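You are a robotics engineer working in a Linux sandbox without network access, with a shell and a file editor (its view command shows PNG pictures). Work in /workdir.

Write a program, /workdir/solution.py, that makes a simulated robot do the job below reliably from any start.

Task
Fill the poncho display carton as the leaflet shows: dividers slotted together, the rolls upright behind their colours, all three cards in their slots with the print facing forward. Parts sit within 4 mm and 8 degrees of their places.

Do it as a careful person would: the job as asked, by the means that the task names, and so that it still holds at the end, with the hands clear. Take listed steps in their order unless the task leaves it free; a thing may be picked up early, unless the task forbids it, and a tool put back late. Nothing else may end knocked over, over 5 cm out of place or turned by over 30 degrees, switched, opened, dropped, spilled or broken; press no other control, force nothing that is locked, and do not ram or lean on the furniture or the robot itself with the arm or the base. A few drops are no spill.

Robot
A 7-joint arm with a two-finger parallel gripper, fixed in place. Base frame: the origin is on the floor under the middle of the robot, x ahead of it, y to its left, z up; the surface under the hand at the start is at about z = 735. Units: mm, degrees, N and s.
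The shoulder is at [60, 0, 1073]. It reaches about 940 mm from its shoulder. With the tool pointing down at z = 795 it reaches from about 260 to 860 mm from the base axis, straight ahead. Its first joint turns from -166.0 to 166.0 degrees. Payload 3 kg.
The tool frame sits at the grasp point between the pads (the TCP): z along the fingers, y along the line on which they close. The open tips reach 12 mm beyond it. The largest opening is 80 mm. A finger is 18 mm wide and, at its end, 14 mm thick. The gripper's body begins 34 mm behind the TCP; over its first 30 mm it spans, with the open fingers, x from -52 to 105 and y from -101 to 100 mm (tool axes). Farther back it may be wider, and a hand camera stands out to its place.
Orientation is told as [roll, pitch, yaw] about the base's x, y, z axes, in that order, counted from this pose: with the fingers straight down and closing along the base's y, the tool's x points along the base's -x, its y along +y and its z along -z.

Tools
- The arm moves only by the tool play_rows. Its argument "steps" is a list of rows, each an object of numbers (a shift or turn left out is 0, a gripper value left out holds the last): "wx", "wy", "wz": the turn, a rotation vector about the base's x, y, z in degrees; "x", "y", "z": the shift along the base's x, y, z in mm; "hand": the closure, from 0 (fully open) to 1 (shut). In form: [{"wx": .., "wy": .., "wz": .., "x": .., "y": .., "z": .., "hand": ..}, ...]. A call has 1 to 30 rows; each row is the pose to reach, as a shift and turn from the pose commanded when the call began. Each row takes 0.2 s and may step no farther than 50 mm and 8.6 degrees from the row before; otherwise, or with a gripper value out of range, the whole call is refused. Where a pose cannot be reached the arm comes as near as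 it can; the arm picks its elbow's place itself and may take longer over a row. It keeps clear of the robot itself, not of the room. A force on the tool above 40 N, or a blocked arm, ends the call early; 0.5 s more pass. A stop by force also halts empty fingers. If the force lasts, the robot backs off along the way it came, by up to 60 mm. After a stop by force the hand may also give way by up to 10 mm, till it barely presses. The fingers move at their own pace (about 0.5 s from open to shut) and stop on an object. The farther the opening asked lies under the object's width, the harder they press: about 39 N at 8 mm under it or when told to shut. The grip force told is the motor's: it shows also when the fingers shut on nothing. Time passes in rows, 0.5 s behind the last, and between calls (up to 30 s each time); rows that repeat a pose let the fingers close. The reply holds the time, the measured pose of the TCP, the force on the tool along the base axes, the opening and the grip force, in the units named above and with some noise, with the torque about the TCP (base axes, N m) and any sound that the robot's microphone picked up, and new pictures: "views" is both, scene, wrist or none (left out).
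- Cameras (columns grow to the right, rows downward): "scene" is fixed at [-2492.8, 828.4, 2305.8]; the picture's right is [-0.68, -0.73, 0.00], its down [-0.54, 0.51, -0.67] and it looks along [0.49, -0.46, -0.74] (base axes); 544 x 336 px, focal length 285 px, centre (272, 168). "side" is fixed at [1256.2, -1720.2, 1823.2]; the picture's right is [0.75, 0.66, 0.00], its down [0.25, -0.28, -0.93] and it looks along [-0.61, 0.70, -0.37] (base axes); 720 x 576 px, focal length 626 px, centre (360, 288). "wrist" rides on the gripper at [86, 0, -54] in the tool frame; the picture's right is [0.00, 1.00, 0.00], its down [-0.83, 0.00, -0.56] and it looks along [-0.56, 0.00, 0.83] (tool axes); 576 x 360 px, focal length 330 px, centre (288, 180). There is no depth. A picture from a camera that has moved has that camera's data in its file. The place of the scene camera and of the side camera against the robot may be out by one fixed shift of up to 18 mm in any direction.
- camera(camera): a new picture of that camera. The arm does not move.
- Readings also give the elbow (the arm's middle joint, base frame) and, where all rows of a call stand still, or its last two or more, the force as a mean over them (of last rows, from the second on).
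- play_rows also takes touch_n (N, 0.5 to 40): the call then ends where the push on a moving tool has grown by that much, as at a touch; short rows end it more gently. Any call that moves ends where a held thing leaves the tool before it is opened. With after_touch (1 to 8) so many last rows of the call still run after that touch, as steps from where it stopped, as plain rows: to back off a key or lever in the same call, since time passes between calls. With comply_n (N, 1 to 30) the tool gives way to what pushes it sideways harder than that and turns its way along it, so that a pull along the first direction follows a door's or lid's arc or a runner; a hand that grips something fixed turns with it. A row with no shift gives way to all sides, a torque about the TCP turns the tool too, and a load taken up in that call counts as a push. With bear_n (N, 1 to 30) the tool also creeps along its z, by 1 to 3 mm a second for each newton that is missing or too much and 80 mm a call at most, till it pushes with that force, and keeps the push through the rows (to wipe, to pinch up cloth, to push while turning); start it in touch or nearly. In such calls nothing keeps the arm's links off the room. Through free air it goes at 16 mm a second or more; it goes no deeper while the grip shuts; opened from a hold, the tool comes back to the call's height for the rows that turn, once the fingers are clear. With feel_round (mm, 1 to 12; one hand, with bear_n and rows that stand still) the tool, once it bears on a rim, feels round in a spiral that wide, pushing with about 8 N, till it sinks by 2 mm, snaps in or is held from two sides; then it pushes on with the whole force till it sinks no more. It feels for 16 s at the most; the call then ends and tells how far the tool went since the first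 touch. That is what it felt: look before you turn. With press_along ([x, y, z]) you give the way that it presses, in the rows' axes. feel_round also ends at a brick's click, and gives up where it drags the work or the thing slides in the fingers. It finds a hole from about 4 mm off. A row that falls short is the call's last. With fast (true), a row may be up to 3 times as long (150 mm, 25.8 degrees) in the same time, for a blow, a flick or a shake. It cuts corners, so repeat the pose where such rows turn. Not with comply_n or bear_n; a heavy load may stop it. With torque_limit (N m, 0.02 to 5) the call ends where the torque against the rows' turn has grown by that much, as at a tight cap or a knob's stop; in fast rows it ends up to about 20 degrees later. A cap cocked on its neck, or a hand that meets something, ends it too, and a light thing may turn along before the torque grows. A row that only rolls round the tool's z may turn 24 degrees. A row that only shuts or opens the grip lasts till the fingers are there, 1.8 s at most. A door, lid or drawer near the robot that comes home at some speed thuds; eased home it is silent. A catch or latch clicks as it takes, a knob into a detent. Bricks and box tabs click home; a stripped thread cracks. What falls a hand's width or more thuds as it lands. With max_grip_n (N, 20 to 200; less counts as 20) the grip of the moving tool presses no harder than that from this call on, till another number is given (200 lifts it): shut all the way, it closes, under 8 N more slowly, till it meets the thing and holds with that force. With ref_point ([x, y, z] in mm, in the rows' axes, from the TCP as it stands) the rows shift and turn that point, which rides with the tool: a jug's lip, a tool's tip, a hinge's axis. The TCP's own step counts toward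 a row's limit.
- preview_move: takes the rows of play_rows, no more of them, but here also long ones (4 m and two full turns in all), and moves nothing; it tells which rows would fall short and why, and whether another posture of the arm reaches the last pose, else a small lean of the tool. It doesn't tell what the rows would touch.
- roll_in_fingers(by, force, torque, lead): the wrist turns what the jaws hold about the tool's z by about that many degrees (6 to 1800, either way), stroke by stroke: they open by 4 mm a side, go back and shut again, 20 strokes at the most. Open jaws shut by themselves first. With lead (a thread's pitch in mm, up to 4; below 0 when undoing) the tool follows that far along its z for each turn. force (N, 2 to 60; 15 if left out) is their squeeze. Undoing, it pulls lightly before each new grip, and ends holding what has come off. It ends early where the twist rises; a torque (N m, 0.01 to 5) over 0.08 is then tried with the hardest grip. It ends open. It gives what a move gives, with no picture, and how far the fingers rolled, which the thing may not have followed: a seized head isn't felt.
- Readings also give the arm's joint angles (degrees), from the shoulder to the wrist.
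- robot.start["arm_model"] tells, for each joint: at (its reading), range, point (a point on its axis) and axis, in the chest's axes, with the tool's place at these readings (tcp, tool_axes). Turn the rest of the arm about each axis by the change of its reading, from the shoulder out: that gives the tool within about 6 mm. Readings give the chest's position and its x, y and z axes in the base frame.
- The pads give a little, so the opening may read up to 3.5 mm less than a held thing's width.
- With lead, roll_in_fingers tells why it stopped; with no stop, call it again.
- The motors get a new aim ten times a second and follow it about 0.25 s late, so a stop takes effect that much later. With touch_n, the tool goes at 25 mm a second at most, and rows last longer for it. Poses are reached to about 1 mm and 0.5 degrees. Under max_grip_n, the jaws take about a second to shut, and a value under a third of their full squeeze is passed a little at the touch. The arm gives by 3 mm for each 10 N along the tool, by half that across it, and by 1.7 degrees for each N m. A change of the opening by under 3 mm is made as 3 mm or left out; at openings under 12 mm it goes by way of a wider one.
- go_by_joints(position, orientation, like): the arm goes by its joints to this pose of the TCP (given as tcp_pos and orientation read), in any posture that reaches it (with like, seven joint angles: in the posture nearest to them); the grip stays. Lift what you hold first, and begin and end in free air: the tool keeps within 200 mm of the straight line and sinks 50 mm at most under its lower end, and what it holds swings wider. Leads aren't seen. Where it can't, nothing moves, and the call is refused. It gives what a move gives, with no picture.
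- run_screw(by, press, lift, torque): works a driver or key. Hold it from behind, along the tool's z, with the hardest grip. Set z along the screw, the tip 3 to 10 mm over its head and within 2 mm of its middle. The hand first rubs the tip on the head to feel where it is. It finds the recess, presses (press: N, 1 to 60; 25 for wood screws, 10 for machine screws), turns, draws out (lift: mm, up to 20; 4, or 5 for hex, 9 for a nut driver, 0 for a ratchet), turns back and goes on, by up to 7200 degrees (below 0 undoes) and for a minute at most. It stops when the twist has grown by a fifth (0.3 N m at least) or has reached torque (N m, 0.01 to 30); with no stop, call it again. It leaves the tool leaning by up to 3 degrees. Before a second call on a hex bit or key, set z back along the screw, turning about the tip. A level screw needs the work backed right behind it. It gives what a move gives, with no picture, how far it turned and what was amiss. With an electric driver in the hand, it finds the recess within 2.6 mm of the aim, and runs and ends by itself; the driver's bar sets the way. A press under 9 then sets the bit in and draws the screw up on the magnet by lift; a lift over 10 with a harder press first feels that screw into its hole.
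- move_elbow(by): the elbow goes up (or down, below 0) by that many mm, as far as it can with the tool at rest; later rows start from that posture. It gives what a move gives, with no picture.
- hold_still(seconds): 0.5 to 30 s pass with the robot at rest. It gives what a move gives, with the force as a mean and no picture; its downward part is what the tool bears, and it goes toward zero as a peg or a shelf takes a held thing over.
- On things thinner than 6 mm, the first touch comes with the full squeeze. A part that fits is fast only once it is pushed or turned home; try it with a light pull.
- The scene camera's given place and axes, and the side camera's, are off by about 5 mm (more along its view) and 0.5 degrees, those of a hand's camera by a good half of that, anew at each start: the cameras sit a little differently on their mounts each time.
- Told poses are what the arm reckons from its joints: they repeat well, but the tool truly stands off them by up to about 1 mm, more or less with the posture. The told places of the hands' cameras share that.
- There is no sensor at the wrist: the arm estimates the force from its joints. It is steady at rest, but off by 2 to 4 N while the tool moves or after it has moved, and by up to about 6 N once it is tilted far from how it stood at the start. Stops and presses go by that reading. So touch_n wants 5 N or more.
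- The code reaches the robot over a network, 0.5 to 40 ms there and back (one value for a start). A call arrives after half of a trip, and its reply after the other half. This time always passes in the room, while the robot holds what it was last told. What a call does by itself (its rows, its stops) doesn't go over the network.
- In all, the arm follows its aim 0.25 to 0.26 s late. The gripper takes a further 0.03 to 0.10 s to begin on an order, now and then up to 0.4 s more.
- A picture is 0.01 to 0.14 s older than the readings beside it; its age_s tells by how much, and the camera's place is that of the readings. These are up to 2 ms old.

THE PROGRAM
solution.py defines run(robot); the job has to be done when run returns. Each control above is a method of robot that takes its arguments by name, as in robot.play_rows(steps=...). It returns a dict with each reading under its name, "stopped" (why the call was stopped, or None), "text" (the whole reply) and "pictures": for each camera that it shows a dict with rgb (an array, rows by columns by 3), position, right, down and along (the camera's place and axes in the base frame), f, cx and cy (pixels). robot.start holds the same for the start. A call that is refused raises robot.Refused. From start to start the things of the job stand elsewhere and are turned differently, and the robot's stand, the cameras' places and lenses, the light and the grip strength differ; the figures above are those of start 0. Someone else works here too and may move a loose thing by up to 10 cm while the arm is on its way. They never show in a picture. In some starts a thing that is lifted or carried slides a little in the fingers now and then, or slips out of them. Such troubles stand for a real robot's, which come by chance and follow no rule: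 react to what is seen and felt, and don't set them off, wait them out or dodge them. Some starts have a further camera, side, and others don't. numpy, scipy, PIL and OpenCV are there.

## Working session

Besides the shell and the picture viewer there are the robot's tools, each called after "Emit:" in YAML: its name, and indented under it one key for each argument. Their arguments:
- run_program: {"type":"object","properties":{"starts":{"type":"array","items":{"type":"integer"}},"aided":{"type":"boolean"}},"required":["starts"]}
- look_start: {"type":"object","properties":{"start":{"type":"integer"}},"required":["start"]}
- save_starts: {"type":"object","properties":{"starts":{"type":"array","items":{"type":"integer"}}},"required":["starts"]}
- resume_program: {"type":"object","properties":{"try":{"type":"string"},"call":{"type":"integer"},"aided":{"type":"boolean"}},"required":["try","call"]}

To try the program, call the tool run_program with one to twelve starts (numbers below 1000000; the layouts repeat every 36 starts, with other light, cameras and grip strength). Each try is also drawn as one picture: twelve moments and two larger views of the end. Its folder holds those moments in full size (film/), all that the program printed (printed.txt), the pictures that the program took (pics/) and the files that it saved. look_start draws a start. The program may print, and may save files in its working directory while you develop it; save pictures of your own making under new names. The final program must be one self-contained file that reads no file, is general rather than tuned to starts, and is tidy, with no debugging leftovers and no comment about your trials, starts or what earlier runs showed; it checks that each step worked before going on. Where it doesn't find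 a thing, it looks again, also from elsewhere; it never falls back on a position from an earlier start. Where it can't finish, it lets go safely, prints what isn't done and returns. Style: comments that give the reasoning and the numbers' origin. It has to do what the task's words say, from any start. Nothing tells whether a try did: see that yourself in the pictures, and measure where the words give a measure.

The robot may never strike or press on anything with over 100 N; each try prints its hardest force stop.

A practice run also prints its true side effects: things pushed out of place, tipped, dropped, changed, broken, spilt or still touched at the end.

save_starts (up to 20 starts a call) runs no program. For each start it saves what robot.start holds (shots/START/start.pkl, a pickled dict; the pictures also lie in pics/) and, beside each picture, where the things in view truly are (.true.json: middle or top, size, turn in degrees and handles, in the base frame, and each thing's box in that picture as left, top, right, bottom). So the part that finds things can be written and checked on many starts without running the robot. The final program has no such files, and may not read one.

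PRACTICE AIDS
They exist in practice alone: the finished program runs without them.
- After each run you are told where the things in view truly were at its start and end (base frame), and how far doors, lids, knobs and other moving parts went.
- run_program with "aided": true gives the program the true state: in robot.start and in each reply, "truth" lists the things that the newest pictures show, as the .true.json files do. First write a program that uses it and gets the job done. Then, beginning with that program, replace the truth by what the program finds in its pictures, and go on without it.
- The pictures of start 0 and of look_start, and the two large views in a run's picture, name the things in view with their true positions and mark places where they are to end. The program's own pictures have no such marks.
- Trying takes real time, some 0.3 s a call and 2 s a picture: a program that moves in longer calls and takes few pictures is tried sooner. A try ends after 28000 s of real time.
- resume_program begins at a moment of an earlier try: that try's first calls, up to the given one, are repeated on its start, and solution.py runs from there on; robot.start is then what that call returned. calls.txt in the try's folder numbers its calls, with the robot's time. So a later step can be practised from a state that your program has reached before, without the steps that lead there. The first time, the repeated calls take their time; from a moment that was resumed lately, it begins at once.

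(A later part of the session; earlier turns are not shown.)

Emit:
run_program:
  starts: [120,121,122,123,124,125,126,127]
  aided: true

```text
start 120: the program ran to its end; ended at 1140 s after 620 calls; force stops 0; side effects: poncho yellow2 was dropped, not set down; poncho green1 was dropped, not set down; poncho blue1 was dropped, not set down; poncho red2 was dropped, not set down; picture: runs/020_start120/film.png
truly, at the start (base frame, mm): long divider middle [-11.0, 590.0, 774.0], turned -45.0 degrees; long divider middle [20.0, 621.0, 774.0], turned -45.0 degrees; short divider middle [50.0, 651.0, 774.0], turned -45.0 degrees; short divider middle [81.0, 682.0, 774.0], turned -45.0 degrees; short divider middle [111.0, 712.0, 774.0], turned -45.0 degrees; yellow poncho roll middle [443.0, 154.0, 796.0], turned -36.0 degrees; yellow poncho roll middle [501.0, 328.0, 796.0], turned -51.0 degrees; yellow poncho roll middle [323.0, 291.0, 796.0], turned -38.0 degrees; red poncho roll middle [506.0, 204.0, 796.0], turned -152.0 degrees; red poncho roll middle [559.0, 386.0, 796.0], turned -50.0 degrees; red poncho roll middle [397.0, 329.0, 796.0], turned 32.0 degrees; blue poncho roll middle [559.0, 270.0, 796.0], turned -34.0 degrees; blue poncho roll middle [397.0, 209.0, 796.0], turned 143.0 degrees; blue poncho roll middle [443.0, 386.0, 796.0], turned -68.0 degrees; green poncho roll middle [617.0, 328.0, 796.0], turned -33.0 degrees; green poncho roll middle [443.0, 270.0, 796.0], turned -52.0 degrees
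truly, at the end (base frame, mm): long divider middle [314.0, 523.0, 778.0], turned -45.0 degrees; long divider middle [276.0, 486.0, 778.0], turned -45.0 degrees; short divider middle [257.0, 542.0, 778.0], turned -135.0 degrees; short divider middle [294.0, 505.0, 778.0], turned -135.0 degrees; short divider middle [332.0, 467.0, 778.0], turned -135.0 degrees; yellow poncho roll middle [276.0, 598.0, 800.0], turned -36.0 degrees; yellow poncho roll middle [238.0, 562.0, 800.0], turned -51.0 degrees; yellow poncho roll middle [201.0, 523.0, 800.0], turned -116.0 degrees; red poncho roll middle [276.0, 523.0, 800.0], turned -152.0 degrees; red poncho roll middle [239.0, 486.0, 800.0], turned -50.0 degrees; red poncho roll middle [314.0, 560.0, 800.0], turned 32.0 degrees; blue poncho roll middle [275.0, 448.0, 800.0], turned -34.0 degrees; blue poncho roll middle [349.0, 523.0, 800.0], turned 143.0 degrees; blue poncho roll middle [313.0, 485.0, 800.0], turned -68.0 degrees; green poncho roll middle [314.0, 411.0, 800.0], turned -33.0 degrees; green poncho roll middle [388.0, 485.0, 800.0], turned -52.0 degrees

start 121: the program ran to its end; ended at 323 s after 111 calls; force stops 0; side effects: none; picture: runs/020_start121/film.png
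truly, at the start (base frame, mm): long divider middle [95.0, 626.0, 774.0], turned -45.0 degrees; long divider middle [126.0, 656.0, 774.0], turned -45.0 degrees; short divider middle [156.0, 687.0, 774.0], turned -45.0 degrees; short divider middle [187.0, 717.0, 774.0], turned -45.0 degrees; short divider middle [217.0, 747.0, 774.0], turned -45.0 degrees; yellow poncho roll middle [549.0, 189.0, 796.0], turned -36.0 degrees; yellow poncho roll middle [607.0, 363.0, 796.0], turned -51.0 degrees; yellow poncho roll middle [433.0, 305.0, 796.0], turned -70.0 degrees; red poncho roll middle [607.0, 247.0, 796.0], turned -35.0 degrees; red poncho roll middle [665.0, 421.0, 796.0], turned -50.0 degrees; red poncho roll middle [491.0, 363.0, 796.0], turned -69.0 degrees; blue poncho roll middle [665.0, 305.0, 796.0], turned -34.0 degrees; blue poncho roll middle [491.0, 247.0, 796.0], turned -53.0 degrees; blue poncho roll middle [549.0, 421.0, 796.0], turned -68.0 degrees; green poncho roll middle [723.0, 363.0, 796.0], turned -33.0 degrees; green poncho roll middle [549.0, 305.0, 796.0], turned -52.0 degrees
truly, at the end (base frame, mm): long divider middle [441.0, 520.0, 790.0], turned -43.0 degrees; long divider middle [126.0, 656.0, 774.0], turned -45.0 degrees; short divider middle [156.0, 687.0, 774.0], turned -45.0 degrees; short divider middle [187.0, 717.0, 774.0], turned -45.0 degrees; short divider middle [217.0, 747.0, 774.0], turned -45.0 degrees; yellow poncho roll middle [549.0, 189.0, 796.0], turned -36.0 degrees; yellow poncho roll middle [607.0, 363.0, 796.0], turned -51.0 degrees; yellow poncho roll middle [433.0, 305.0, 796.0], turned -70.0 degrees; red poncho roll middle [607.0, 247.0, 796.0], turned -35.0 degrees; red poncho roll middle [665.0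, 421.0, 796.0], turned -50.0 degrees; red poncho roll middle [491.0, 363.0, 796.0], turned -69.0 degrees; blue poncho roll middle [665.0, 305.0, 796.0], turned -34.0 degrees; blue poncho roll middle [491.0, 247.0, 796.0], turned -53.0 degrees; blue poncho roll middle [549.0, 421.0, 796.0], turned -68.0 degrees; green poncho roll middle [723.0, 363.0, 796.0], turned -33.0 degrees; green poncho roll middle [549.0, 305.0, 796.0], turned -52.0 degrees
 the fingers cannot get under it')
<run_path>.Trouble: the back long divider lies where the fingers cannot get under it

start 122: the program ran to its end; ended at 409 s after 163 calls; force stops 0; side effects: none; picture: runs/020_start122/film.png
truly, at the start (base frame, mm): long divider middle [166.0, 484.0, 774.0], turned -45.0 degrees; long divider middle [197.0, 515.0, 774.0], turned -45.0 degrees; short divider middle [227.0, 545.0, 774.0], turned -45.0 degrees; short divider middle [257.0, 576.0, 774.0], turned -45.0 degrees; short divider middle [288.0, 606.0, 774.0], turned -45.0 degrees; yellow poncho roll middle [619.0, 48.0, 796.0], turned -36.0 degrees; yellow poncho roll middle [677.0, 222.0, 796.0], turned -51.0 degrees; yellow poncho roll middle [503.0, 164.0, 796.0], turned -70.0 degrees; red poncho roll middle [677.0, 106.0, 796.0], turned -35.0 degrees; red poncho roll middle [735.0, 280.0, 796.0], turned -50.0 degrees; red poncho roll middle [561.0, 222.0, 796.0], turned -69.0 degrees; blue poncho roll middle [735.0, 164.0, 796.0], turned -34.0 degrees; blue poncho roll middle [579.0, 110.0, 796.0], turned -58.0 degrees; blue poncho roll middle [619.0, 280.0, 796.0], turned -68.0 degrees; green poncho roll middle [793.0, 222.0, 796.0], turned -33.0 degrees; green poncho roll middle [619.0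, 164.0, 796.0], turned -52.0 degrees
truly, at the end (base frame, mm): long divider middle [492.0, 416.0, 778.0], turned -45.0 degrees; long divider middle [455.0, 378.0, 778.0], turned -45.0 degrees; short divider middle [273.0, 462.0, 757.0], turned -79.0 degrees; short divider middle [259.0, 577.0, 774.0], turned -45.0 degrees; short divider middle [288.0, 606.0, 774.0], turned -45.0 degrees; yellow poncho roll middle [619.0, 48.0, 796.0], turned -36.0 degrees; yellow poncho roll middle [677.0, 222.0, 796.0], turned -51.0 degrees; yellow poncho roll middle [503.0, 164.0, 796.0], turned -70.0 degrees; red poncho roll middle [677.0, 106.0, 796.0], turned -35.0 degrees; red poncho roll middle [735.0, 280.0, 796.0], turned -50.0 degrees; red poncho roll middle [561.0, 222.0, 796.0], turned -69.0 degrees; blue poncho roll middle [735.0, 164.0, 796.0], turned -34.0 degrees; blue poncho roll middle [579.0, 110.0, 796.0], turned -58.0 degrees; blue poncho roll middle [619.0, 280.0, 796.0], turned -68.0 degrees; green poncho roll middle [793.0, 222.0, 796.0], turned -33.0 degrees; green poncho roll middle [619.0, 164.0, 796.0], turned -52.0 degrees
the fingers cannot get under it')
<run_path>.Trouble: the left short divider lies where the fingers cannot get under it

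start 123: the program ran to its end; ended at 1102 s after 344 calls; force stops 0; side effects: none; picture: runs/020_start123/film.png
truly, at the start (base frame, mm): long divider middle [60.0, 520.0, 774.0], turned -45.0 degrees; long divider middle [91.0, 550.0, 774.0], turned -45.0 degrees; short divider middle [121.0, 581.0, 774.0], turned -45.0 degrees; short divider middle [151.0, 611.0, 774.0], turned -45.0 degrees; short divider middle [182.0, 641.0, 774.0], turned -45.0 degrees; yellow poncho roll middle [513.0, 83.0, 796.0], turned -36.0 degrees; yellow poncho roll middle [571.0, 257.0, 796.0], turned -51.0 degrees; yellow poncho roll middle [397.0, 199.0, 796.0], turned -70.0 degrees; red poncho roll middle [578.0, 129.0, 796.0], turned 69.0 degrees; red poncho roll middle [629.0, 315.0, 796.0], turned -50.0 degrees; red poncho roll middle [455.0, 257.0, 796.0], turned -69.0 degrees; blue poncho roll middle [629.0, 199.0, 796.0], turned -34.0 degrees; blue poncho roll middle [455.0, 141.0, 796.0], turned -53.0 degrees; blue poncho roll middle [513.0, 315.0, 796.0], turned -68.0 degrees; green poncho roll middle [687.0, 257.0, 796.0], turned -33.0 degrees; green poncho roll middle [513.0, 199.0, 796.0], turned -52.0 degrees
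truly, at the end (base frame, mm): long divider middle [73.0, 538.0, 856.0], turned -136.0 degrees; long divider middle [98.0, 564.0, 774.0], turned -46.0 degrees; short divider middle [130.0, 593.0, 774.0], turned -46.0 degrees; short divider middle [160.0, 623.0, 774.0], turned -46.0 degrees; short divider middle [193.0, 654.0, 774.0], turned -46.0 degrees; yellow poncho roll middle [511.0, 88.0, 796.0], turned -37.0 degrees; yellow poncho roll middle [573.0, 261.0, 796.0], turned -52.0 degrees; yellow poncho roll middle [398.0, 207.0, 796.0], turned -71.0 degrees; red poncho roll middle [577.0, 133.0, 796.0], turned 68.0 degrees; red poncho roll middle [632.0, 318.0, 796.0], turned -51.0 degrees; red poncho roll middle [457.0, 263.0, 796.0], turned -70.0 degrees; blue poncho roll middle [630.0, 202.0, 796.0], turned -35.0 degrees; blue poncho roll middle [455.0, 147.0, 796.0], turned -54.0 degrees; blue poncho roll middle [516.0, 320.0, 796.0], turned -69.0 degrees; green poncho roll middle [689.0, 258.0, 796.0], turned -34.0 degrees; green poncho roll middle [514.0, 204.0, 796.0], turned -53.0 degrees
llen_sheet
    raise Trouble(f'the {sheet.name} was not found')
<run_path>.Trouble: the back long divider was not found

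start 124: the program ran to its end; ended at 888 s after 577 calls; force stops 0; side effects: poncho green1 was dropped, not set down; poncho blue1 was dropped, not set down; poncho yellow2 was dropped, not set down; poncho red2 was dropped, not set down; picture: runs/020_start124/film.png
truly, at the start (base frame, mm): long divider middle [237.0, 555.0, 774.0], turned -45.0 degrees; long divider middle [267.0, 585.0, 774.0], turned -45.0 degrees; short divider middle [298.0, 616.0, 774.0], turned -45.0 degrees; short divider middle [328.0, 646.0, 774.0], turned -45.0 degrees; short divider middle [359.0, 677.0, 774.0], turned -45.0 degrees; yellow poncho roll middle [690.0, 119.0, 796.0], turned -36.0 degrees; yellow poncho roll middle [748.0, 293.0, 796.0], turned -51.0 degrees; yellow poncho roll middle [583.0, 249.0, 796.0], turned -43.0 degrees; red poncho roll middle [748.0, 177.0, 796.0], turned -35.0 degrees; red poncho roll middle [806.0, 351.0, 796.0], turned -50.0 degrees; red poncho roll middle [632.0, 293.0, 796.0], turned -69.0 degrees; blue poncho roll middle [806.0, 235.0, 796.0], turned -34.0 degrees; blue poncho roll middle [634.0, 168.0, 796.0], turned 45.0 degrees; blue poncho roll middle [690.0, 351.0, 796.0], turned -68.0 degrees; green poncho roll middle [880.0, 294.0, 796.0], turned -47.0 degrees; green poncho roll middle [690.0, 235.0, 796.0], turned -52.0 degrees
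truly, at the end (base frame, mm): long divider middle [563.0, 488.0, 778.0], turned -45.0 degrees; long divider middle [525.0, 450.0, 778.0], turned -45.0 degrees; short divider middle [507.0, 506.0, 778.0], turned -135.0 degrees; short divider middle [543.0, 469.0, 778.0], turned -135.0 degrees; short divider middle [580.0, 431.0, 778.0], turned -135.0 degrees; yellow poncho roll middle [488.0, 526.0, 800.0], turned -36.0 degrees; yellow poncho roll middle [450.0, 489.0, 800.0], turned -51.0 degrees; yellow poncho roll middle [526.0, 563.0, 800.0], turned -27.0 degrees; red poncho roll middle [525.0, 490.0, 800.0], turned -35.0 degrees; red poncho roll middle [487.0, 451.0, 800.0], turned -51.0 degrees; red poncho roll middle [564.0, 526.0, 800.0], turned -98.0 degrees; blue poncho roll middle [524.0, 413.0, 800.0], turned -34.0 degrees; blue poncho roll middle [600.0, 489.0, 800.0], turned 45.0 degrees; blue poncho roll middle [563.0, 452.0, 800.0], turned -69.0 degrees; green poncho roll middle [562.0, 376.0, 800.0], turned -78.0 degrees; green poncho roll middle [638.0, 450.0, 800.0], turned -53.0 degrees

start 125: the program ran to its end; ended at 404 s after 161 calls; force stops 0; side effects: none; picture: runs/020_start125/film.png
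truly, at the start (base frame, mm): long divider middle [25.0, 555.0, 774.0], turned -45.0 degrees; long divider middle [55.0, 585.0, 774.0], turned -45.0 degrees; short divider middle [86.0, 616.0, 774.0], turned -45.0 degrees; short divider middle [116.0, 646.0, 774.0], turned -45.0 degrees; short divider middle [146.0, 677.0, 774.0], turned -45.0 degrees; yellow poncho roll middle [478.0, 119.0, 796.0], turned -36.0 degrees; yellow poncho roll middle [536.0, 293.0, 796.0], turned -51.0 degrees; yellow poncho roll middle [362.0, 235.0, 796.0], turned -70.0 degrees; red poncho roll middle [536.0, 177.0, 796.0], turned -35.0 degrees; red poncho roll middle [594.0, 351.0, 796.0], turned -50.0 degrees; red poncho roll middle [420.0, 293.0, 796.0], turned -69.0 degrees; blue poncho roll middle [594.0, 235.0, 796.0], turned -34.0 degrees; blue poncho roll middle [420.0, 177.0, 796.0], turned -53.0 degrees; blue poncho roll middle [478.0, 351.0, 796.0], turned -68.0 degrees; green poncho roll middle [652.0, 293.0, 796.0], turned -33.0 degrees; green poncho roll middle [478.0, 235.0, 796.0], turned -52.0 degrees
truly, at the end (base frame, mm): long divider middle [349.0, 489.0, 778.0], turned -45.0 degrees; long divider middle [312.0, 451.0, 778.0], turned -45.0 degrees; short divider middle [134.0, 528.0, 756.0], turned -81.0 degrees; short divider middle [117.0, 647.0, 774.0], turned -45.0 degrees; short divider middle [147.0, 677.0, 774.0], turned -45.0 degrees; yellow poncho roll middle [478.0, 119.0, 796.0], turned -36.0 degrees; yellow poncho roll middle [536.0, 293.0, 796.0], turned -51.0 degrees; yellow poncho roll middle [362.0, 235.0, 796.0], turned -70.0 degrees; red poncho roll middle [536.0, 177.0, 796.0], turned -35.0 degrees; red poncho roll middle [594.0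, 351.0, 796.0], turned -50.0 degrees; red poncho roll middle [420.0, 293.0, 796.0], turned -69.0 degrees; blue poncho roll middle [594.0, 235.0, 796.0], turned -34.0 degrees; blue poncho roll middle [420.0, 177.0, 796.0], turned -53.0 degrees; blue poncho roll middle [478.0, 351.0, 796.0], turned -68.0 degrees; green poncho roll middle [652.0, 293.0, 796.0], turned -33.0 degrees; green poncho roll middle [478.0, 235.0, 796.0], turned -52.0 degrees
the fingers cannot get under it')
<run_path>.Trouble: the left short divider lies where the fingers cannot get under it

start 126: the program ran to its end; ended at 446 s after 288 calls; force stops 4, the hardest at 40 N; side effects: poncho red2 is still touched; picture: runs/020_start126/film.png
truly, at the start (base frame, mm): long divider middle [131.0, 449.0, 774.0], turned -45.0 degrees; long divider middle [161.0, 479.0, 774.0], turned -45.0 degrees; short divider middle [192.0, 510.0, 774.0], turned -45.0 degrees; short divider middle [222.0, 540.0, 774.0], turned -45.0 degrees; short divider middle [252.0, 571.0, 774.0], turned -45.0 degrees; yellow poncho roll middle [581.0, -3.0, 796.0], turned -139.0 degrees; yellow poncho roll middle [642.0, 187.0, 796.0], turned -51.0 degrees; yellow poncho roll middle [468.0, 129.0, 796.0], turned -70.0 degrees; red poncho roll middle [653.0, 56.0, 796.0], turned 75.0 degrees; red poncho roll middle [700.0, 245.0, 796.0], turned -50.0 degrees; red poncho roll middle [526.0, 187.0, 796.0], turned -69.0 degrees; blue poncho roll middle [700.0, 129.0, 796.0], turned -34.0 degrees; blue poncho roll middle [526.0, 71.0, 796.0], turned -53.0 degrees; blue poncho roll middle [584.0, 245.0, 796.0], turned -68.0 degrees; green poncho roll middle [758.0, 187.0, 796.0], turned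 -33.0 degrees; green poncho roll middle [584.0, 129.0, 796.0], turned -52.0 degrees
truly, at the end (base frame, mm): long divider middle [455.0, 383.0, 778.0], turned -45.0 degrees; long divider middle [418.0, 346.0, 778.0], turned -45.0 degrees; short divider middle [399.0, 401.0, 778.0], turned -135.0 degrees; short divider middle [436.0, 364.0, 778.0], turned -135.0 degrees; short divider middle [473.0, 327.0, 778.0], turned -135.0 degrees; yellow poncho roll middle [380.0, 420.0, 800.0], turned -139.0 degrees; yellow poncho roll middle [343.0, 382.0, 800.0], turned -51.0 degrees; yellow poncho roll middle [418.0, 457.0, 800.0], turned -69.0 degrees; red poncho roll middle [653.0, 56.0, 796.0], turned 75.0 degrees; red poncho roll middle [700.0, 245.0, 796.0], turned -50.0 degrees; red poncho roll middle [475.0, 245.0, 860.0], turned -69.0 degrees; blue poncho roll middle [700.0, 129.0, 796.0], turned -34.0 degrees; blue poncho roll middle [526.0, 71.0, 796.0], turned -53.0 degrees; blue poncho roll middle [584.0, 245.0, 796.0], turned -68.0 degrees; green poncho roll middle [758.0, 187.0, 796.0], turned -33.0 degrees; green poncho roll middle [584.0, 129.0, 796.0], turned -52.0 degrees
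on the tool passed its limit at 40 N (the readings are from after the stop); the commanded pose is now the measured one

start 127: the program ran to its end; ended at 446 s after 183 calls; force stops 0; side effects: none; picture: runs/020_start127/film.png
truly, at the start (base frame, mm): long divider middle [166.0, 626.0, 774.0], turned -45.0 degrees; long divider middle [197.0, 656.0, 774.0], turned -45.0 degrees; short divider middle [227.0, 687.0, 774.0], turned -45.0 degrees; short divider middle [257.0, 717.0, 774.0], turned -45.0 degrees; short divider middle [288.0, 747.0, 774.0], turned -45.0 degrees; yellow poncho roll middle [619.0, 190.0, 796.0], turned -36.0 degrees; yellow poncho roll middle [677.0, 363.0, 796.0], turned -51.0 degrees; yellow poncho roll middle [503.0, 305.0, 796.0], turned -70.0 degrees; red poncho roll middle [677.0, 247.0, 796.0], turned -35.0 degrees; red poncho roll middle [735.0, 421.0, 796.0], turned -50.0 degrees; red poncho roll middle [561.0, 363.0, 796.0], turned -69.0 degrees; blue poncho roll middle [735.0, 305.0, 796.0], turned -34.0 degrees; blue poncho roll middle [561.0, 247.0, 796.0], turned -53.0 degrees; blue poncho roll middle [619.0, 421.0, 796.0], turned -68.0 degrees; green poncho roll middle [807.0, 375.0, 796.0], turned -33.0 degrees; green poncho roll middle [619.0, 305.0, 796.0], turned -52.0 degrees
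truly, at the end (base frame, mm): long divider middle [491.0, 558.0, 778.0], turned -45.0 degrees; long divider middle [454.0, 521.0, 778.0], turned -45.0 degrees; short divider middle [297.0, 474.0, 747.0], turned -75.0 degrees; short divider middle [257.0, 717.0, 774.0], turned -45.0 degrees; short divider middle [288.0, 747.0, 774.0], turned -45.0 degrees; yellow poncho roll middle [619.0, 190.0, 796.0], turned -36.0 degrees; yellow poncho roll middle [677.0, 363.0, 796.0], turned -51.0 degrees; yellow poncho roll middle [503.0, 306.0, 796.0], turned -70.0 degrees; red poncho roll middle [677.0, 248.0, 796.0], turned -35.0 degrees; red poncho roll middle [735.0, 421.0, 796.0], turned -50.0 degrees; red poncho roll middle [561.0, 363.0, 796.0], turned -69.0 degrees; blue poncho roll middle [735.0, 305.0, 796.0], turned -34.0 degrees; blue poncho roll middle [561.0, 248.0, 796.0], turned -53.0 degrees; blue poncho roll middle [619.0, 421.0, 796.0], turned -68.0 degrees; green poncho roll middle [807.0, 375.0, 796.0], turned -33.0 degrees; green poncho roll middle [619.0, 305.0, 796.0], turned -52.0 degrees
the fingers cannot get under it')
<run_path>.Trouble: the left short divider lies where the fingers cannot get under it
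```

```bash
cd /workdir; for s in 120 121 122 123 124 125 126 127; do echo "== $s"; grep -E "^## (DROP|TROUBLE|FIRST|FOUND|WAYS|OFF|RESCUE|ENTRY|SCOOP|STAND|levelled|RAISE|REACHED|ROLL|set down|MISSED)" runs/020_start$s/log.txt | grep -v "forced\|DROP " | cut -c4-150 | tr -s ' '; done
```

```text
== 120
DROPPING yellow
FIRST [-136.72 -174.96 22.38] 0.58
FOUND [-136.66 -175.2 22.53] [-0.61 -0.79 0.02] [ 0.75 -0.56 0.36] 0.64
DROPPING red
FIRST [-136.52 -175.2 22.62] 0.60
FOUND [-136.6 -175.26 22.69] [-0.61 -0.79 0.03] [ 0.76 -0.59 -0.28] 0.66
DROPPING blue
FIRST [-136.45 -175.34 22.92] 0.60
FOUND [-136.59 -175.17 22.86] [-0.61 -0.79 0.03] [-0.48 0.4 0.78] 0.66
DROPPING green
FIRST [-136.36 -175.24 22.31] 0.60
FOUND [-136.31 -175.07 22.41] [-0.61 -0.79 0.02] [ 0.65 -0.51 -0.56] 0.65
RAISE 75 78.00 6.13 [ 0.1 0.23 -0.97]
REACHED [ 0.31 0.26 -0.07]
set down -0.23
DROPPING header card
== 121
DROPPING back long divider
TROUBLE the back long divider is not in its stand
FIRST [ 13.84 -44.92 42.41] 0.69
FOUND [ 13.53 -44.9 42.34] [-0.03 0.94 -0.34] [-0. -0.34 -0.94] 0.85
WAYS [1.22 1.22 0.06 0.06]
OFF [ 140.54 -320.6 42.61] 0.00 -0.01
TROUBLE the back long divider lies where the fingers cannot get under it
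FIRST [ 14.27 -45.11 41.62] 0.68
FOUND [ 13.49 -44.95 41.95] [-0.02 0.94 -0.34] [-0.01 -0.34 -0.94] 0.85
WAYS [1.21 1.21 0.06 0.06]
OFF [ 140.5 -320.47 42.54] 0.01 -0.02
TROUBLE the back long divider lies where the fingers cannot get under it
FIRST [ 14.8 -45.3 42.14] 0.67
FOUND [ 13.45 -45.02 42.31] [-0.02 0.94 -0.34] [-0.01 -0.34 -0.94] 0.85
WAYS [1.2 1.2 0.06 0.06]
OFF [ 140.45 -320.59 42.77] -0.01 -0.02
TROUBLE the back long divider lies where the fingers cannot get under it
== 122
DROPPING left short divider
TROUBLE the left short divider is not in its stand
FIRST [-96.21 184.2 9.66] 0.74
FOUND [-96.18 184.05 9.78] [-0.55 -0.83 -0.11] [-0.06 -0.1 0.99] 0.79
WAYS [0.16 0.16 3.23 3.23]
OFF [ -3.97 -106.32 9.73] -0.06 0.00
TROUBLE the left short divider lies where the fingers cannot get under it
FIRST [-95.43 184.32 9.43] 0.74
FOUND [-95.53 184.16 9.07] [-0.55 -0.83 -0.1 ] [ 0.04 0.09 -0.99] 0.78
WAYS [3.03 3.03 0.16 0.16]
OFF [ -3.4 -106.33 8.66] 0.04 0.01
TROUBLE the left short divider lies where the fingers cannot get under it
FIRST [-95.88 184.14 9.51] 0.74
FOUND [-96. 184.15 9.96] [0.55 0.83 0.11] [-0.06 -0.1 0.99] 0.78
WAYS [3.22 3.22 0.16 0.16]
OFF [ -3.81 -106.24 9.88] -0.06 0.00
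TROUBLE the left short divider lies where the fingers cannot get under it
== 123
DROPPING back long divider
TROUBLE the back long divider is not in its stand
FIRST [-37.59 55.77 44.57] 0.55
FOUND [-37.19 50.61 64.41] [0.03 0.98 0.18] [ 0.02 -0.18 0.98] 0.52
WAYS [0.57 0.57 0.45 0.45]
OFF [ 145.78 -225.23 63.67] 0.02 0.03
RESCUE 44.71 45 80 [ 0. 98.5 44. ] [ 0. -0.71 -0.71] [0. 0. 1.] [ 0.47 -0.38 -0.8 ]
ENTRY [-0.1 -0.58 0.07]
SCOOP MISSED
FIRST [-17.68 39.39 61.87] 0.51
FOUND [-18.64 44.79 42.85] [-0.21 -0.92 -0.33] [ 0.02 -0.35 0.94] 0.70
WAYS [1.7 1.7 0.23 0.23]
OFF [ 108.98 -224.97 45.51] -0.02 -0.10
RESCUE 77.35 45 50 [ 0. 98.5 12. ] [ 0. -1. -0.] [ 0. -1. 0.] [-0.16 -0.4 -0.9 ]
ENTRY [ 0.36 0.19 -0.23]
levelled 12.44
STAND 0.00 15.50
STAND -1.00 15.50
STAND 1.00 3.60
FIRST [-191.31 202.1 25.96] 0.51
FOUND [-189.91 204.37 26.99] [-0. 1. 0.01] [-0.97 0. -0.23] 0.48
FIRST [-189.66 206.02 27.01] 0.47
FOUND [-217.56 -48.42 12.44] [-0. -1. 0.] [ 0.94 -0. -0.35] 0.48
TROUBLE the back long divider was not found
FIRST [-189.81 202.55 26.67] 0.52
FOUND [-189.71 205.44 27.01] [-0. -1. -0.] [-0.97 0. -0.23] 0.47
FIRST [-189.82 142.16 25.38] 0.47
FOUND [-192.02 141.43 23.38] [-0. -1. -0.] [ 0.96 -0. 0.29] 0.45
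TROUBLE the back long divider was not found
FIRST [-273.01 227.96 144.54] 0.54
FOUND [-189.7 211.31 23.57] [-0. 1. -0.] [-0.98 -0. -0.18] 0.54
WAYS [0.38 0.38 0.28 0.28]
OFF [-39.69 -63.65 51.12] -0.98 -0.98
RESCUE 40.65 0 16 [ 0. 98.5 12. ] [ 0. -0.5 0.87] [0. 1. 0.] [ 0.15 -0.5 -0.85]
ENTRY [-0.12 -0.33 0.09]
SCOOP MISSED
FIRST [-285.97 248.09 65.12] 0.48
FOUND [-183.25 212.17 24.67] [0.01 1. 0.01] [ 0.95 -0.01 0.3 ] 0.52
WAYS [0.38 0.38 0.39 0.39]
OFF [-36.57 -63.02 51.41] -0.95 -0.95
RESCUE 40.65 0 16 [ 0. 98.5 12. ] [ 0. -0.5 0.87] [0. 1. 0.] [ 0.25 -0.49 -0.83]
ENTRY [-0.22 -0.14 -0.15]
SCOOP MISSED
FIRST [-194.25 229.75 83.05] 0.44
FOUND [-217.3 153.95 14.46] [ 0.01 -1. 0.01] [ 0.94 0. -0.35] 0.43
FIRST [-215.57 -12.52 15.97] 0.43
FOUND [-214.63 152.62 13.67] [-0. -1. -0.02] [-0.91 -0. 0.42] 0.42
TROUBLE the back long divider was not found
== 124
MISSED
levelled 14.30
DROPPING yellow
DROPPING red
set down -0.17
DROPPING blue
TROUBLE it slipped out of the fingers
DROPPING green
set down 0.10
set down -0.47
DROPPING header card
== 125
DROPPING left short divider
TROUBLE the left short divider is not in its stand
FIRST [-97.13 179.01 8.03] 0.73
FOUND [-96.96 179.18 8.08] [-0.59 -0.81 -0.09] [ 0.03 0.09 -1. ] 0.76
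WAYS [2.84 2.84 0.18 0.18]
OFF [ -5.47 -112.21 7.32] 0.03 0.03
TROUBLE the left short divider lies where the fingers cannot get under it
FIRST [-97.41 179.34 8.28] 0.72
FOUND [-97.06 179.29 8.12] [-0.58 -0.81 -0.09] [-0.04 -0.08 1. ] 0.76
WAYS [0.19 0.19 2.92 2.92]
OFF [ -5.56 -112.08 7.64] 0.04 0.02
TROUBLE the left short divider lies where the fingers cannot get under it
FIRST [-97.14 179.16 7.92] 0.73
FOUND [-97.09 179.11 7.79] [0.58 0.81 0.09] [-0.03 -0.09 1. ] 0.75
WAYS [2.83 2.83 0.18 0.18]
OFF [ -5.54 -112.18 6.91] 0.03 0.03
TROUBLE the left short divider lies where the fingers cannot get under it
== 126
DROPPING yellow
DROPPING red
TROUBLE the arm was stopped in row 2: the force on the tool passed its limit at 40 N (the readings are from after the stop); the commanded pose is 
TROUBLE the arm was stopped in row 2: the force on the tool passed its limit at 40 N (the readings are from after the stop); the commanded pose is 
TROUBLE the arm was stopped in row 2: the force on the tool passed its limit at 40 N (the readings are from after the stop); the commanded pose is 
TROUBLE the arm was stopped in row 2: the force on the tool passed its limit at 40 N (the readings are from after the stop); the commanded pose is 
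== 127
DROPPING left short divider
TROUBLE the left short divider is not in its stand
FIRST [-62.48 142.93 27.39] 0.70
FOUND [-62.4 142.91 27.55] [-0.74 -0.67 -0. ] [-0.67 0.74 0.08] 0.73
WAYS [0.48 0.48 0.21 0.21]
OFF [ 4.91 -130.24 -0.34] 0.67 1.00
RESCUE -17.03 0 16 [ 0. 21.67 44. ] [ 0. 0. -1.] [0. 0. 1.] [-0.05 0.07 -1. ]
ENTRY [-0.17 -0.48 -0.17]
levelled -0.17
TROUBLE it slipped out of the fingers
FIRST [-170.62 75.39 -0.04] 0.81
FOUND [-170.43 75.43 -0.08] [-0.5 -0.87 -0. ] [-0. 0.01 -1. ] 0.85
WAYS [0.14 0.14 2.27 2.27]
OFF [-125.89 -185.59 0.09] 0.00 -0.01
TROUBLE the left short divider lies where the fingers cannot get under it
FIRST [-170.75 75.5 -0.38] 0.80
FOUND [-170.48 75.53 -0.3 ] [-0.5 -0.87 -0.01] [ 0.01 0. -1. ] 0.84
WAYS [0.14 0.14 2.17 2.17]
OFF [-125.93 -185.46 -0.5 ] 0.01 0.01
TROUBLE the left short divider lies where the fingers cannot get under it
```

```bash
cd /workdir; grep -A12 "DROPPING red" runs/020_start126/log.txt | cut -c1-200; echo; grep -A14 "## levelled" runs/020_start127/log.txt | cut -c1-200; grep -B8 "## levelled" runs/020_start127/log.txt | cut -c1-200; echo; awk '/RESCUE/{n++} n==1||n==2' runs/020_start123/log.txt | grep -v views_round | cut -c1-170 | sed 's/fit_sheets\/restand//' | head -70
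```

```text
## DROPPING red
223 t=350.1 fit_rolls/fit_roll/take_roll/drop  p=[ -63.57 -188.71  230.59] F=[0.0, 2.5, -1.3] w=45.6 g=25.2 q3=1.9
224 t=351.7 fit_rolls/fit_roll/take_roll/drop  p=[-59.83 -91.29 250.69] F=[-0.8, 1.4, -0.1] w=55.6 g=0.0 q3=7.8 | heard: thud
## DROP 4.39 [ -60.04 -140.2   240.38]
## TROUBLE forced drop
225 t=352.4 fit_rolls/recover/recover/let_go/set_jaws {'max_grip_n': 200} p=[-59.9  -91.36 250.59] F=[-0.8, 1.4, -0.1] w=59.6 g=0.0 q3=7.8
226 t=353.7 fit_rolls/recover/recover/let_go  p=[-59.69 -91.14 290.99] F=[1.4, -0.4, -2.8] w=59.6 g=0.0 q3=7.6
227 t=354.6 fit_rolls/tidy_rolls/filled_cells/set_jaws {'max_grip_n': 200} p=[-59.69 -91.14 290.89] F=[1.5, -0.4, -2.7] w=79.6 g=0.0 q3=7.6
228 t=356.0 fit_rolls/tidy_rolls/filled_cells/look_at/go/swing  p=[  0.53   2.39 303.29] F=[-0.2, 1.4, -2.1] w=79.6 g=0.1 q3=19.0
229 t=356.9 fit_rolls/tidy_rolls/filled_cells/look_at/look  p=[  0.53   2.25 303.49] F=[-0.2, 1.2, -2.1] w=79.6 g=0.0 q3=19.0 PIC 50
## track 13 [-0.17  0.25] -0.02
## cells 3
230 t=359.4 fit_rolls/tidy_rolls/filled_cells/look_at/go/swing  p=[ -5.67   0.33 353.29] F=[-0.3, 0.3, -1.7] w=79.6 g=0.1 q3=4.7

## levelled -0.17
136 t=280.7 fit_sheets/restand/put_in_stand/go  p=[-145.34  -28.16  319.83] F=[1.6, 1.3, -1.6] w=3.0 g=29.2 q3=5.1
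137 t=282.2 fit_sheets/restand/put_in_stand/go/swing  p=[-82.83 107.3  330.83] F=[-1.6, 1.3, -1.6] w=0.0 g=22.2 q3=1.3 STOP: the held thing left the tool; the commanded pose is now the measured one
## TROUBLE it slipped out of the fingers
138 t=283.1 fit_sheets/recover/recover/let_go/set_jaws {'max_grip_n': 200} p=[-82.17 102.28 332.13] F=[-0.8, 1.0, 1.3] w=21.8 g=0.1 q3=1.3
139 t=284.5 fit_sheets/recover/recover/let_go  p=[-82.17 102.56 373.03] F=[0.8, 0.9, -1.8] w=21.8 g=0.1 q3=1.7
140 t=285.6 fit_sheets/restand/find_fallen_sheet/views_round/set_jaws {'max_grip_n': 200} p=[-82.17 102.56 372.83] F=[0.8, 0.5, -1.6] w=79.9 g=0.1 q3=1.7
141 t=290.4 fit_sheets/restand/find_fallen_sheet/views_round/go/swing  p=[-63.59 296.15 279.63] F=[0.2, 0.7, 1.7] w=79.9 g=0.1 q3=-35.3
142 t=291.3 fit_sheets/restand/find_fallen_sheet/views_round/look  p=[-63.66 296.08 279.73] F=[0.2, 0.6, 1.7] w=79.9 g=0.0 q3=-35.3 PIC 41
143 t=293.8 fit_sheets/restand/find_fallen_sheet/views_round/go/swing  p=[-168.86  169.9   280.13] F=[1.0, 0.6, -1.0] w=79.9 g=0.0 q3=-14.6
144 t=294.8 fit_sheets/restand/find_fallen_sheet/views_round/look  p=[-168.58  170.04  279.93] F=[1.0, 0.6, -1.0] w=79.9 g=0.2 q3=-14.6 PIC 42
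145 t=297.5 fit_sheets/restand/find_fallen_sheet/views_round/go/swing  p=[-67.49 151.73 309.33] F=[0.5, 1.7, -0.6] w=79.9 g=0.1 q3=7.8
146 t=298.4 fit_sheets/restand/find_fallen_sheet/views_round/look  p=[-67.56 151.94 309.13] F=[0.5, 1.7, -0.6] w=79.9 g=0.2 q3=7.8 PIC 43
147 t=301.5 fit_sheets/restand/find_fallen_sheet/views_round/go/swing  p=[-40.22  43.15 280.03] F=[1.2, 0.5, -2.9] w=79.9 g=0.0 q3=2.0
148 t=302.5 fit_sheets/restand/find_fallen_sheet/views_round/look  p=[-40.07  43.15 280.03] F=[1.2, 0.4, -2.8] w=79.9 g=0.0 q3=2.0 PIC 44
128 t=265.2 fit_sheets/restand/look  p=[-46.59 157.09  43.83] F=[-0.5, 1.1, 0.6] w=11.8 g=0.0 q3=4.1 PIC 39
129 t=266.0 fit_sheets/restand/grasp/set_jaws {'max_grip_n': 40} p=[-46.59 157.09  43.83] F=[-0.4, 1.2, 0.6] w=3.0 g=28.0 q3=4.1
130 t=267.7 fit_sheets/restand  p=[-46.31 157.38  83.93] F=[1.8, 2.1, -0.7] w=3.0 g=28.9 q3=4.5
131 t=268.7 fit_sheets/restand/look  p=[-46.31 157.38  83.53] F=[1.7, 2.2, -0.6] w=3.0 g=29.4 q3=4.5 PIC 40
132 t=270.4 fit_sheets/restand/put_in_stand/level_on_mat/go  p=[-46.59 156.53 320.23] F=[-0.3, 1.1, -1.9] w=3.0 g=29.7 q3=4.6
133 t=272.6 fit_sheets/restand/put_in_stand/level_on_mat/go/swing  p=[-144.7   -27.94  319.93] F=[-0.1, -0.7, 0.2] w=3.0 g=28.8 q3=3.5
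134 t=274.3 fit_sheets/restand/put_in_stand/level_on_mat/go  p=[-144.63  -28.01   89.23] F=[1.1, 0.2, 0.6] w=3.0 g=28.6 q3=1.4
135 t=278.7 fit_sheets/restand/put_in_stand/level_on_mat {'touch_n': 12} p=[-144.14  -28.22   43.83] F=[0.2, -0.4, -0.8] w=3.0 g=29.2 q3=1.7 STOP: stopped in row 19 touch
## levelled -0.17

## RESCUE 44.71 45 80 [ 0.  98.5 44. ] [ 0.   -0.71 -0.71] [0. 0. 1.] [ 0.47 -0.38 -0.8 ]
72 t=180.6 /go/swing  p=[-54.29 147.18 230.04] F=[-0.5, -0.6, -0.2] w=80.0 g=0.1 q3=-7.4
73 t=181.5 /go  p=[-54.15 147.88 153.34] F=[-1.1, -1.2, 0.5] w=80.0 g=0.0 q3=-7.4
74 t=182.2   p=[-53.8  147.81 123.14] F=[-1.5, -2.0, -0.2] w=80.0 g=0.1 q3=-7.7
75 t=183.1 /look  p=[-54.15 147.74 123.34] F=[-1.5, -2.0, -0.4] w=80.0 g=0.1 q3=-7.7 PIC 28
76 t=185.8  {'touch_n': 8} p=[-36.04 131.76  91.54] F=[-0.5, -0.7, 0.4] w=80.0 g=0.0 q3=-9.3
## ENTRY [-0.1  -0.58  0.07]
77 t=186.8 /look  p=[-36.12 131.98  91.84] F=[-0.5, -0.6, 0.3] w=80.0 g=0.1 q3=-9.3 PIC 29
78 t=187.9   p=[-36.96 130.42 107.84] F=[-0.8, -0.6, 0.9] w=72.0 g=0.1 q3=-8.9
79 t=188.7   p=[-36.4  127.73 123.74] F=[-1.2, -1.5, 0.2] w=63.0 g=0.0 q3=-8.5
80 t=189.4   p=[-35.55 123.77 139.24] F=[-1.7, -2.4, 0.6] w=54.0 g=0.0 q3=-8.3
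81 t=190.6   p=[-33.07 118.19 152.44] F=[-2.2, -1.4, 0.4] w=46.0 g=0.1 q3=-8.3
82 t=191.3   p=[-28.62 112.18 166.04] F=[-2.5, -0.6, 0.0] w=38.0 g=0.1 q3=-8.4
83 t=192.5   p=[-23.53 105.11 178.74] F=[-1.3, -0.9, -1.1] w=29.0 g=0.0 q3=-8.5
84 t=193.2   p=[-17.8   96.69 189.84] F=[-0.6, -0.7, 0.9] w=19.9 g=0.1 q3=-8.8
85 t=193.9   p=[ -9.95  87.57 199.74] F=[-2.3, -1.2, -1.1] w=12.0 g=0.0 q3=-9.2
86 t=194.8 /look  p=[-10.02  87.64 199.54] F=[-2.3, -1.1, -1.3] w=12.0 g=0.1 q3=-9.2 PIC 30
87 t=195.7 /grasp/set_jaws {'max_grip_n': 40} p=[-10.02  87.64 199.44] F=[-2.3, -1.1, -1.3] w=0.0 g=19.6 q3=-9.2
## SCOOP MISSED
88 t=196.6 /let_go/set_jaws {'max_grip_n': 200} p=[-10.09  87.71 199.54] F=[-2.3, -1.1, -1.3] w=22.1 g=0.0 q3=-9.2
89 t=197.9 /let_go  p=[-10.23  86.87 238.54] F=[-0.9, -0.3, 1.3] w=22.1 g=0.2 q3=-8.2
## FIRST [-17.68  39.39  61.87] 0.51
## FOUND [-18.64  44.79  42.85] [-0.21 -0.92 -0.33] [ 0.02 -0.35  0.94] 0.70
## WAYS [1.7  1.7  0.23 0.23]
## OFF [ 108.98 -224.97   45.51] -0.02 -0.10
## RESCUE 77.35 45 50 [ 0.  98.5 12. ] [ 0. -1. -0.] [ 0. -1.  0.] [-0.16 -0.4  -0.9 ]
111 t=287.1 /set_jaws {'max_grip_n': 200} p=[110.69  39.22 321.94] F=[-1.4, 0.2, -1.1] w=50.0 g=0.1 q3=5.9
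112 t=288.6 /go/swing  p=[ -8.33 143.51 230.44] F=[-1.9, -0.7, -1.4] w=50.0 g=0.0 q3=-4.8
113 t=289.7 /go  p=[ -7.97 144.   144.64] F=[-0.9, -0.7, -0.4] w=50.0 g=0.0 q3=-3.5
114 t=290.4   p=[ -7.48 143.65 114.44] F=[-0.4, -2.1, 0.8] w=50.0 g=0.1 q3=-5.0
115 t=291.3 /look  p=[ -7.9  143.65 114.74] F=[-0.7, -2.2, 0.7] w=50.0 g=0.1 q3=-5.0 PIC 41
116 t=294.0  {'touch_n': 8} p=[-14.34 127.31  78.44] F=[-1.6, 0.1, -0.5] w=50.0 g=0.1 q3=-5.0
## ENTRY [ 0.36  0.19 -0.23]
117 t=294.9 /look  p=[-14.48 127.45  78.64] F=[-1.5, 0.1, -0.4] w=50.0 g=0.0 q3=-5.0 PIC 42
118 t=296.1   p=[-14.55 120.74  98.14] F=[-1.0, -1.0, -2.3] w=44.9 g=0.0 q3=-4.9
119 t=296.9   p=[-13.98 112.53 115.04] F=[0.0, -0.9, 1.8] w=40.9 g=0.0 q3=-4.9
120 t=297.6   p=[-14.83 102.35 132.14] F=[-1.2, -1.2, -1.1] w=35.9 g=0.0 q3=-5.0
121 t=298.8   p=[-14.9   91.25 147.94] F=[-0.8, -0.4, -0.3] w=31.1 g=0.0 q3=-5.2
122 t=300.0   p=[-16.31  77.81 162.44] F=[-1.4, -0.2, 0.2] w=26.0 g=0.1 q3=-5.4
123 t=300.7   p=[-17.58  63.25 174.84] F=[-1.8, -0.6, 0.0] w=22.1 g=0.2 q3=-5.8
124 t=301.4   p=[-19.56  47.69 186.44] F=[-1.3, 0.5, 0.4] w=17.0 g=0.0 q3=-6.2
125 t=302.6   p=[-22.1   30.72 195.24] F=[-1.5, -0.8, 0.4] w=12.0 g=0.0 q3=-6.7
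126 t=303.5 /look  p=[-22.03  30.79 195.14] F=[-1.5, -0.8, 0.4] w=12.0 g=0.0 q3=-6.7 PIC 43
127 t=304.4 /grasp/set_jaws {'max_grip_n': 40} p=[-21.54  32.13 198.04] F=[-2.9, -0.3, 3.7] w=2.9 g=25.5 q3=-6.7
128 t=306.1   p=[-22.39  30.44 236.04] F=[-1.1, -1.0, -1.6] w=2.7 g=25.0 q3=-6.1
129 t=307.1 /look  p=[-22.31  30.51 235.64] F=[-1.1, -1.0, -1.7] w=2.7 g=24.9 q3=-6.1 PIC 44
130 t=308.2 /put_in_stand/level_on_mat/go  p=[-22.1   30.01 320.84] F=[-1.4, -2.0, 1.0] w=2.7 g=24.9 q3=-4.8
131 t=310.4 /put_in_stand/level_on_mat/go/swing  p=[-143.37   -8.82  319.84] F=[-1.9, 0.3, 0.8] w=2.7 g=25.6 q3=0.5
132 t=311.4 /put_in_stand/level_on_mat/go  p=[-144.36   -8.96  254.44] F=[0.3, -0.1, 0.2] w=2.7 g=25.0 q3=0.7
133 t=314.8 /put_in_stand/level_on_mat {'touch_n': 12} p=[-143.79   -8.54  221.44] F=[-0.5, -1.9, 0.9] w=2.7 g=24.8 q3=1.0 STOP: stopped in row 15 touch
## levelled 12.44
134 t=315.9 /put_in_stand/go  p=[-144.57   -9.46  320.24] F=[-1.2, -0.1, -0.6] w=2.5 g=25.2 q3=1.1
135 t=317.6 /put_in_stand/go/swing  p=[-154.15  291.13  319.54] F=[-2.1, -0.3, -1.8] w=2.5 g=24.6 q3=0.7
136 t=318.5 /put_in_stand/go  p=[-154.08  290.78  256.14] F=[-1.6, -0.6, 1.5] w=2.5 g=25.0 q3=1.6
137 t=319.6 /put_in_stand  p=[-153.8   291.2   239.14] F=[-1.8, 0.2, 1.5] w=2.5 g=25.0 q3=1.8
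138 t=321.0 /put_in_stand {'touch_n': 7} p=[-153.02  291.13  236.94] F=[-2.0, 0.8, 1.9] w=2.5 g=25.0 q3=2.0 STOP: stopped in row 4: touch
## STAND 0.00 15.50
139 t=321.7 /put_in_stand  p=[-155.14  291.56  239.44] F=[-2.1, -0.8, 1.1] w=2.5 g=24.7 q3=2.1
140 t=323.0 /put_in_stand {'touch_n': 7} p=[-154.5   291.2   236.94] F=[-1.0, -0.8, 1.5] w=2.5 g=24.7 q3=2.3 STOP: stopped in row 4: touch
## STAND -1.00 15.50
141 t=323.7 /put_in_stand  p=[-153.3   291.27  239.54] F=[-1.4, -1.2, -0.9] w=2.5 g=24.6 q3=2.2
142 t=325.9 /put_in_stand {'touch_n': 7} p=[-152.67  291.2   225.04] F=[-1.5, -1.2, 1.1] w=2.5 g=25.0 q3=2.5 STOP: stopped in row 7: touch
## STAND 1.00 3.60
143 t=326.8 /put_in_stand/set_jaws {'max_grip_n': 200} p=[-152.67  291.2   225.04] F=[-1.4, -1.1, 0.6] w=13.7 g=0.1 q3=2.5
144 t=328.1 /put_in_stand  p=[-153.16  291.13  264.94] F=[-0.9, -0.5, -1.0] w=13.7 g=0.0 q3=3.0
## FIRST [-191.31  202.1    25.96] 0.51
## FOUND [-189.91  204.37   26.99] [-0.    1.    0.01] [-0.97  0.   -0.23] 0.48
## FIRST [-189.66  206.02   27.01] 0.47
## FOUND [-217.56  -48.42   12.44] [-0. -1.  0.] [ 0.94 -0.   -0.35] 0.48
## TROUBLE the back long divider was not found
```

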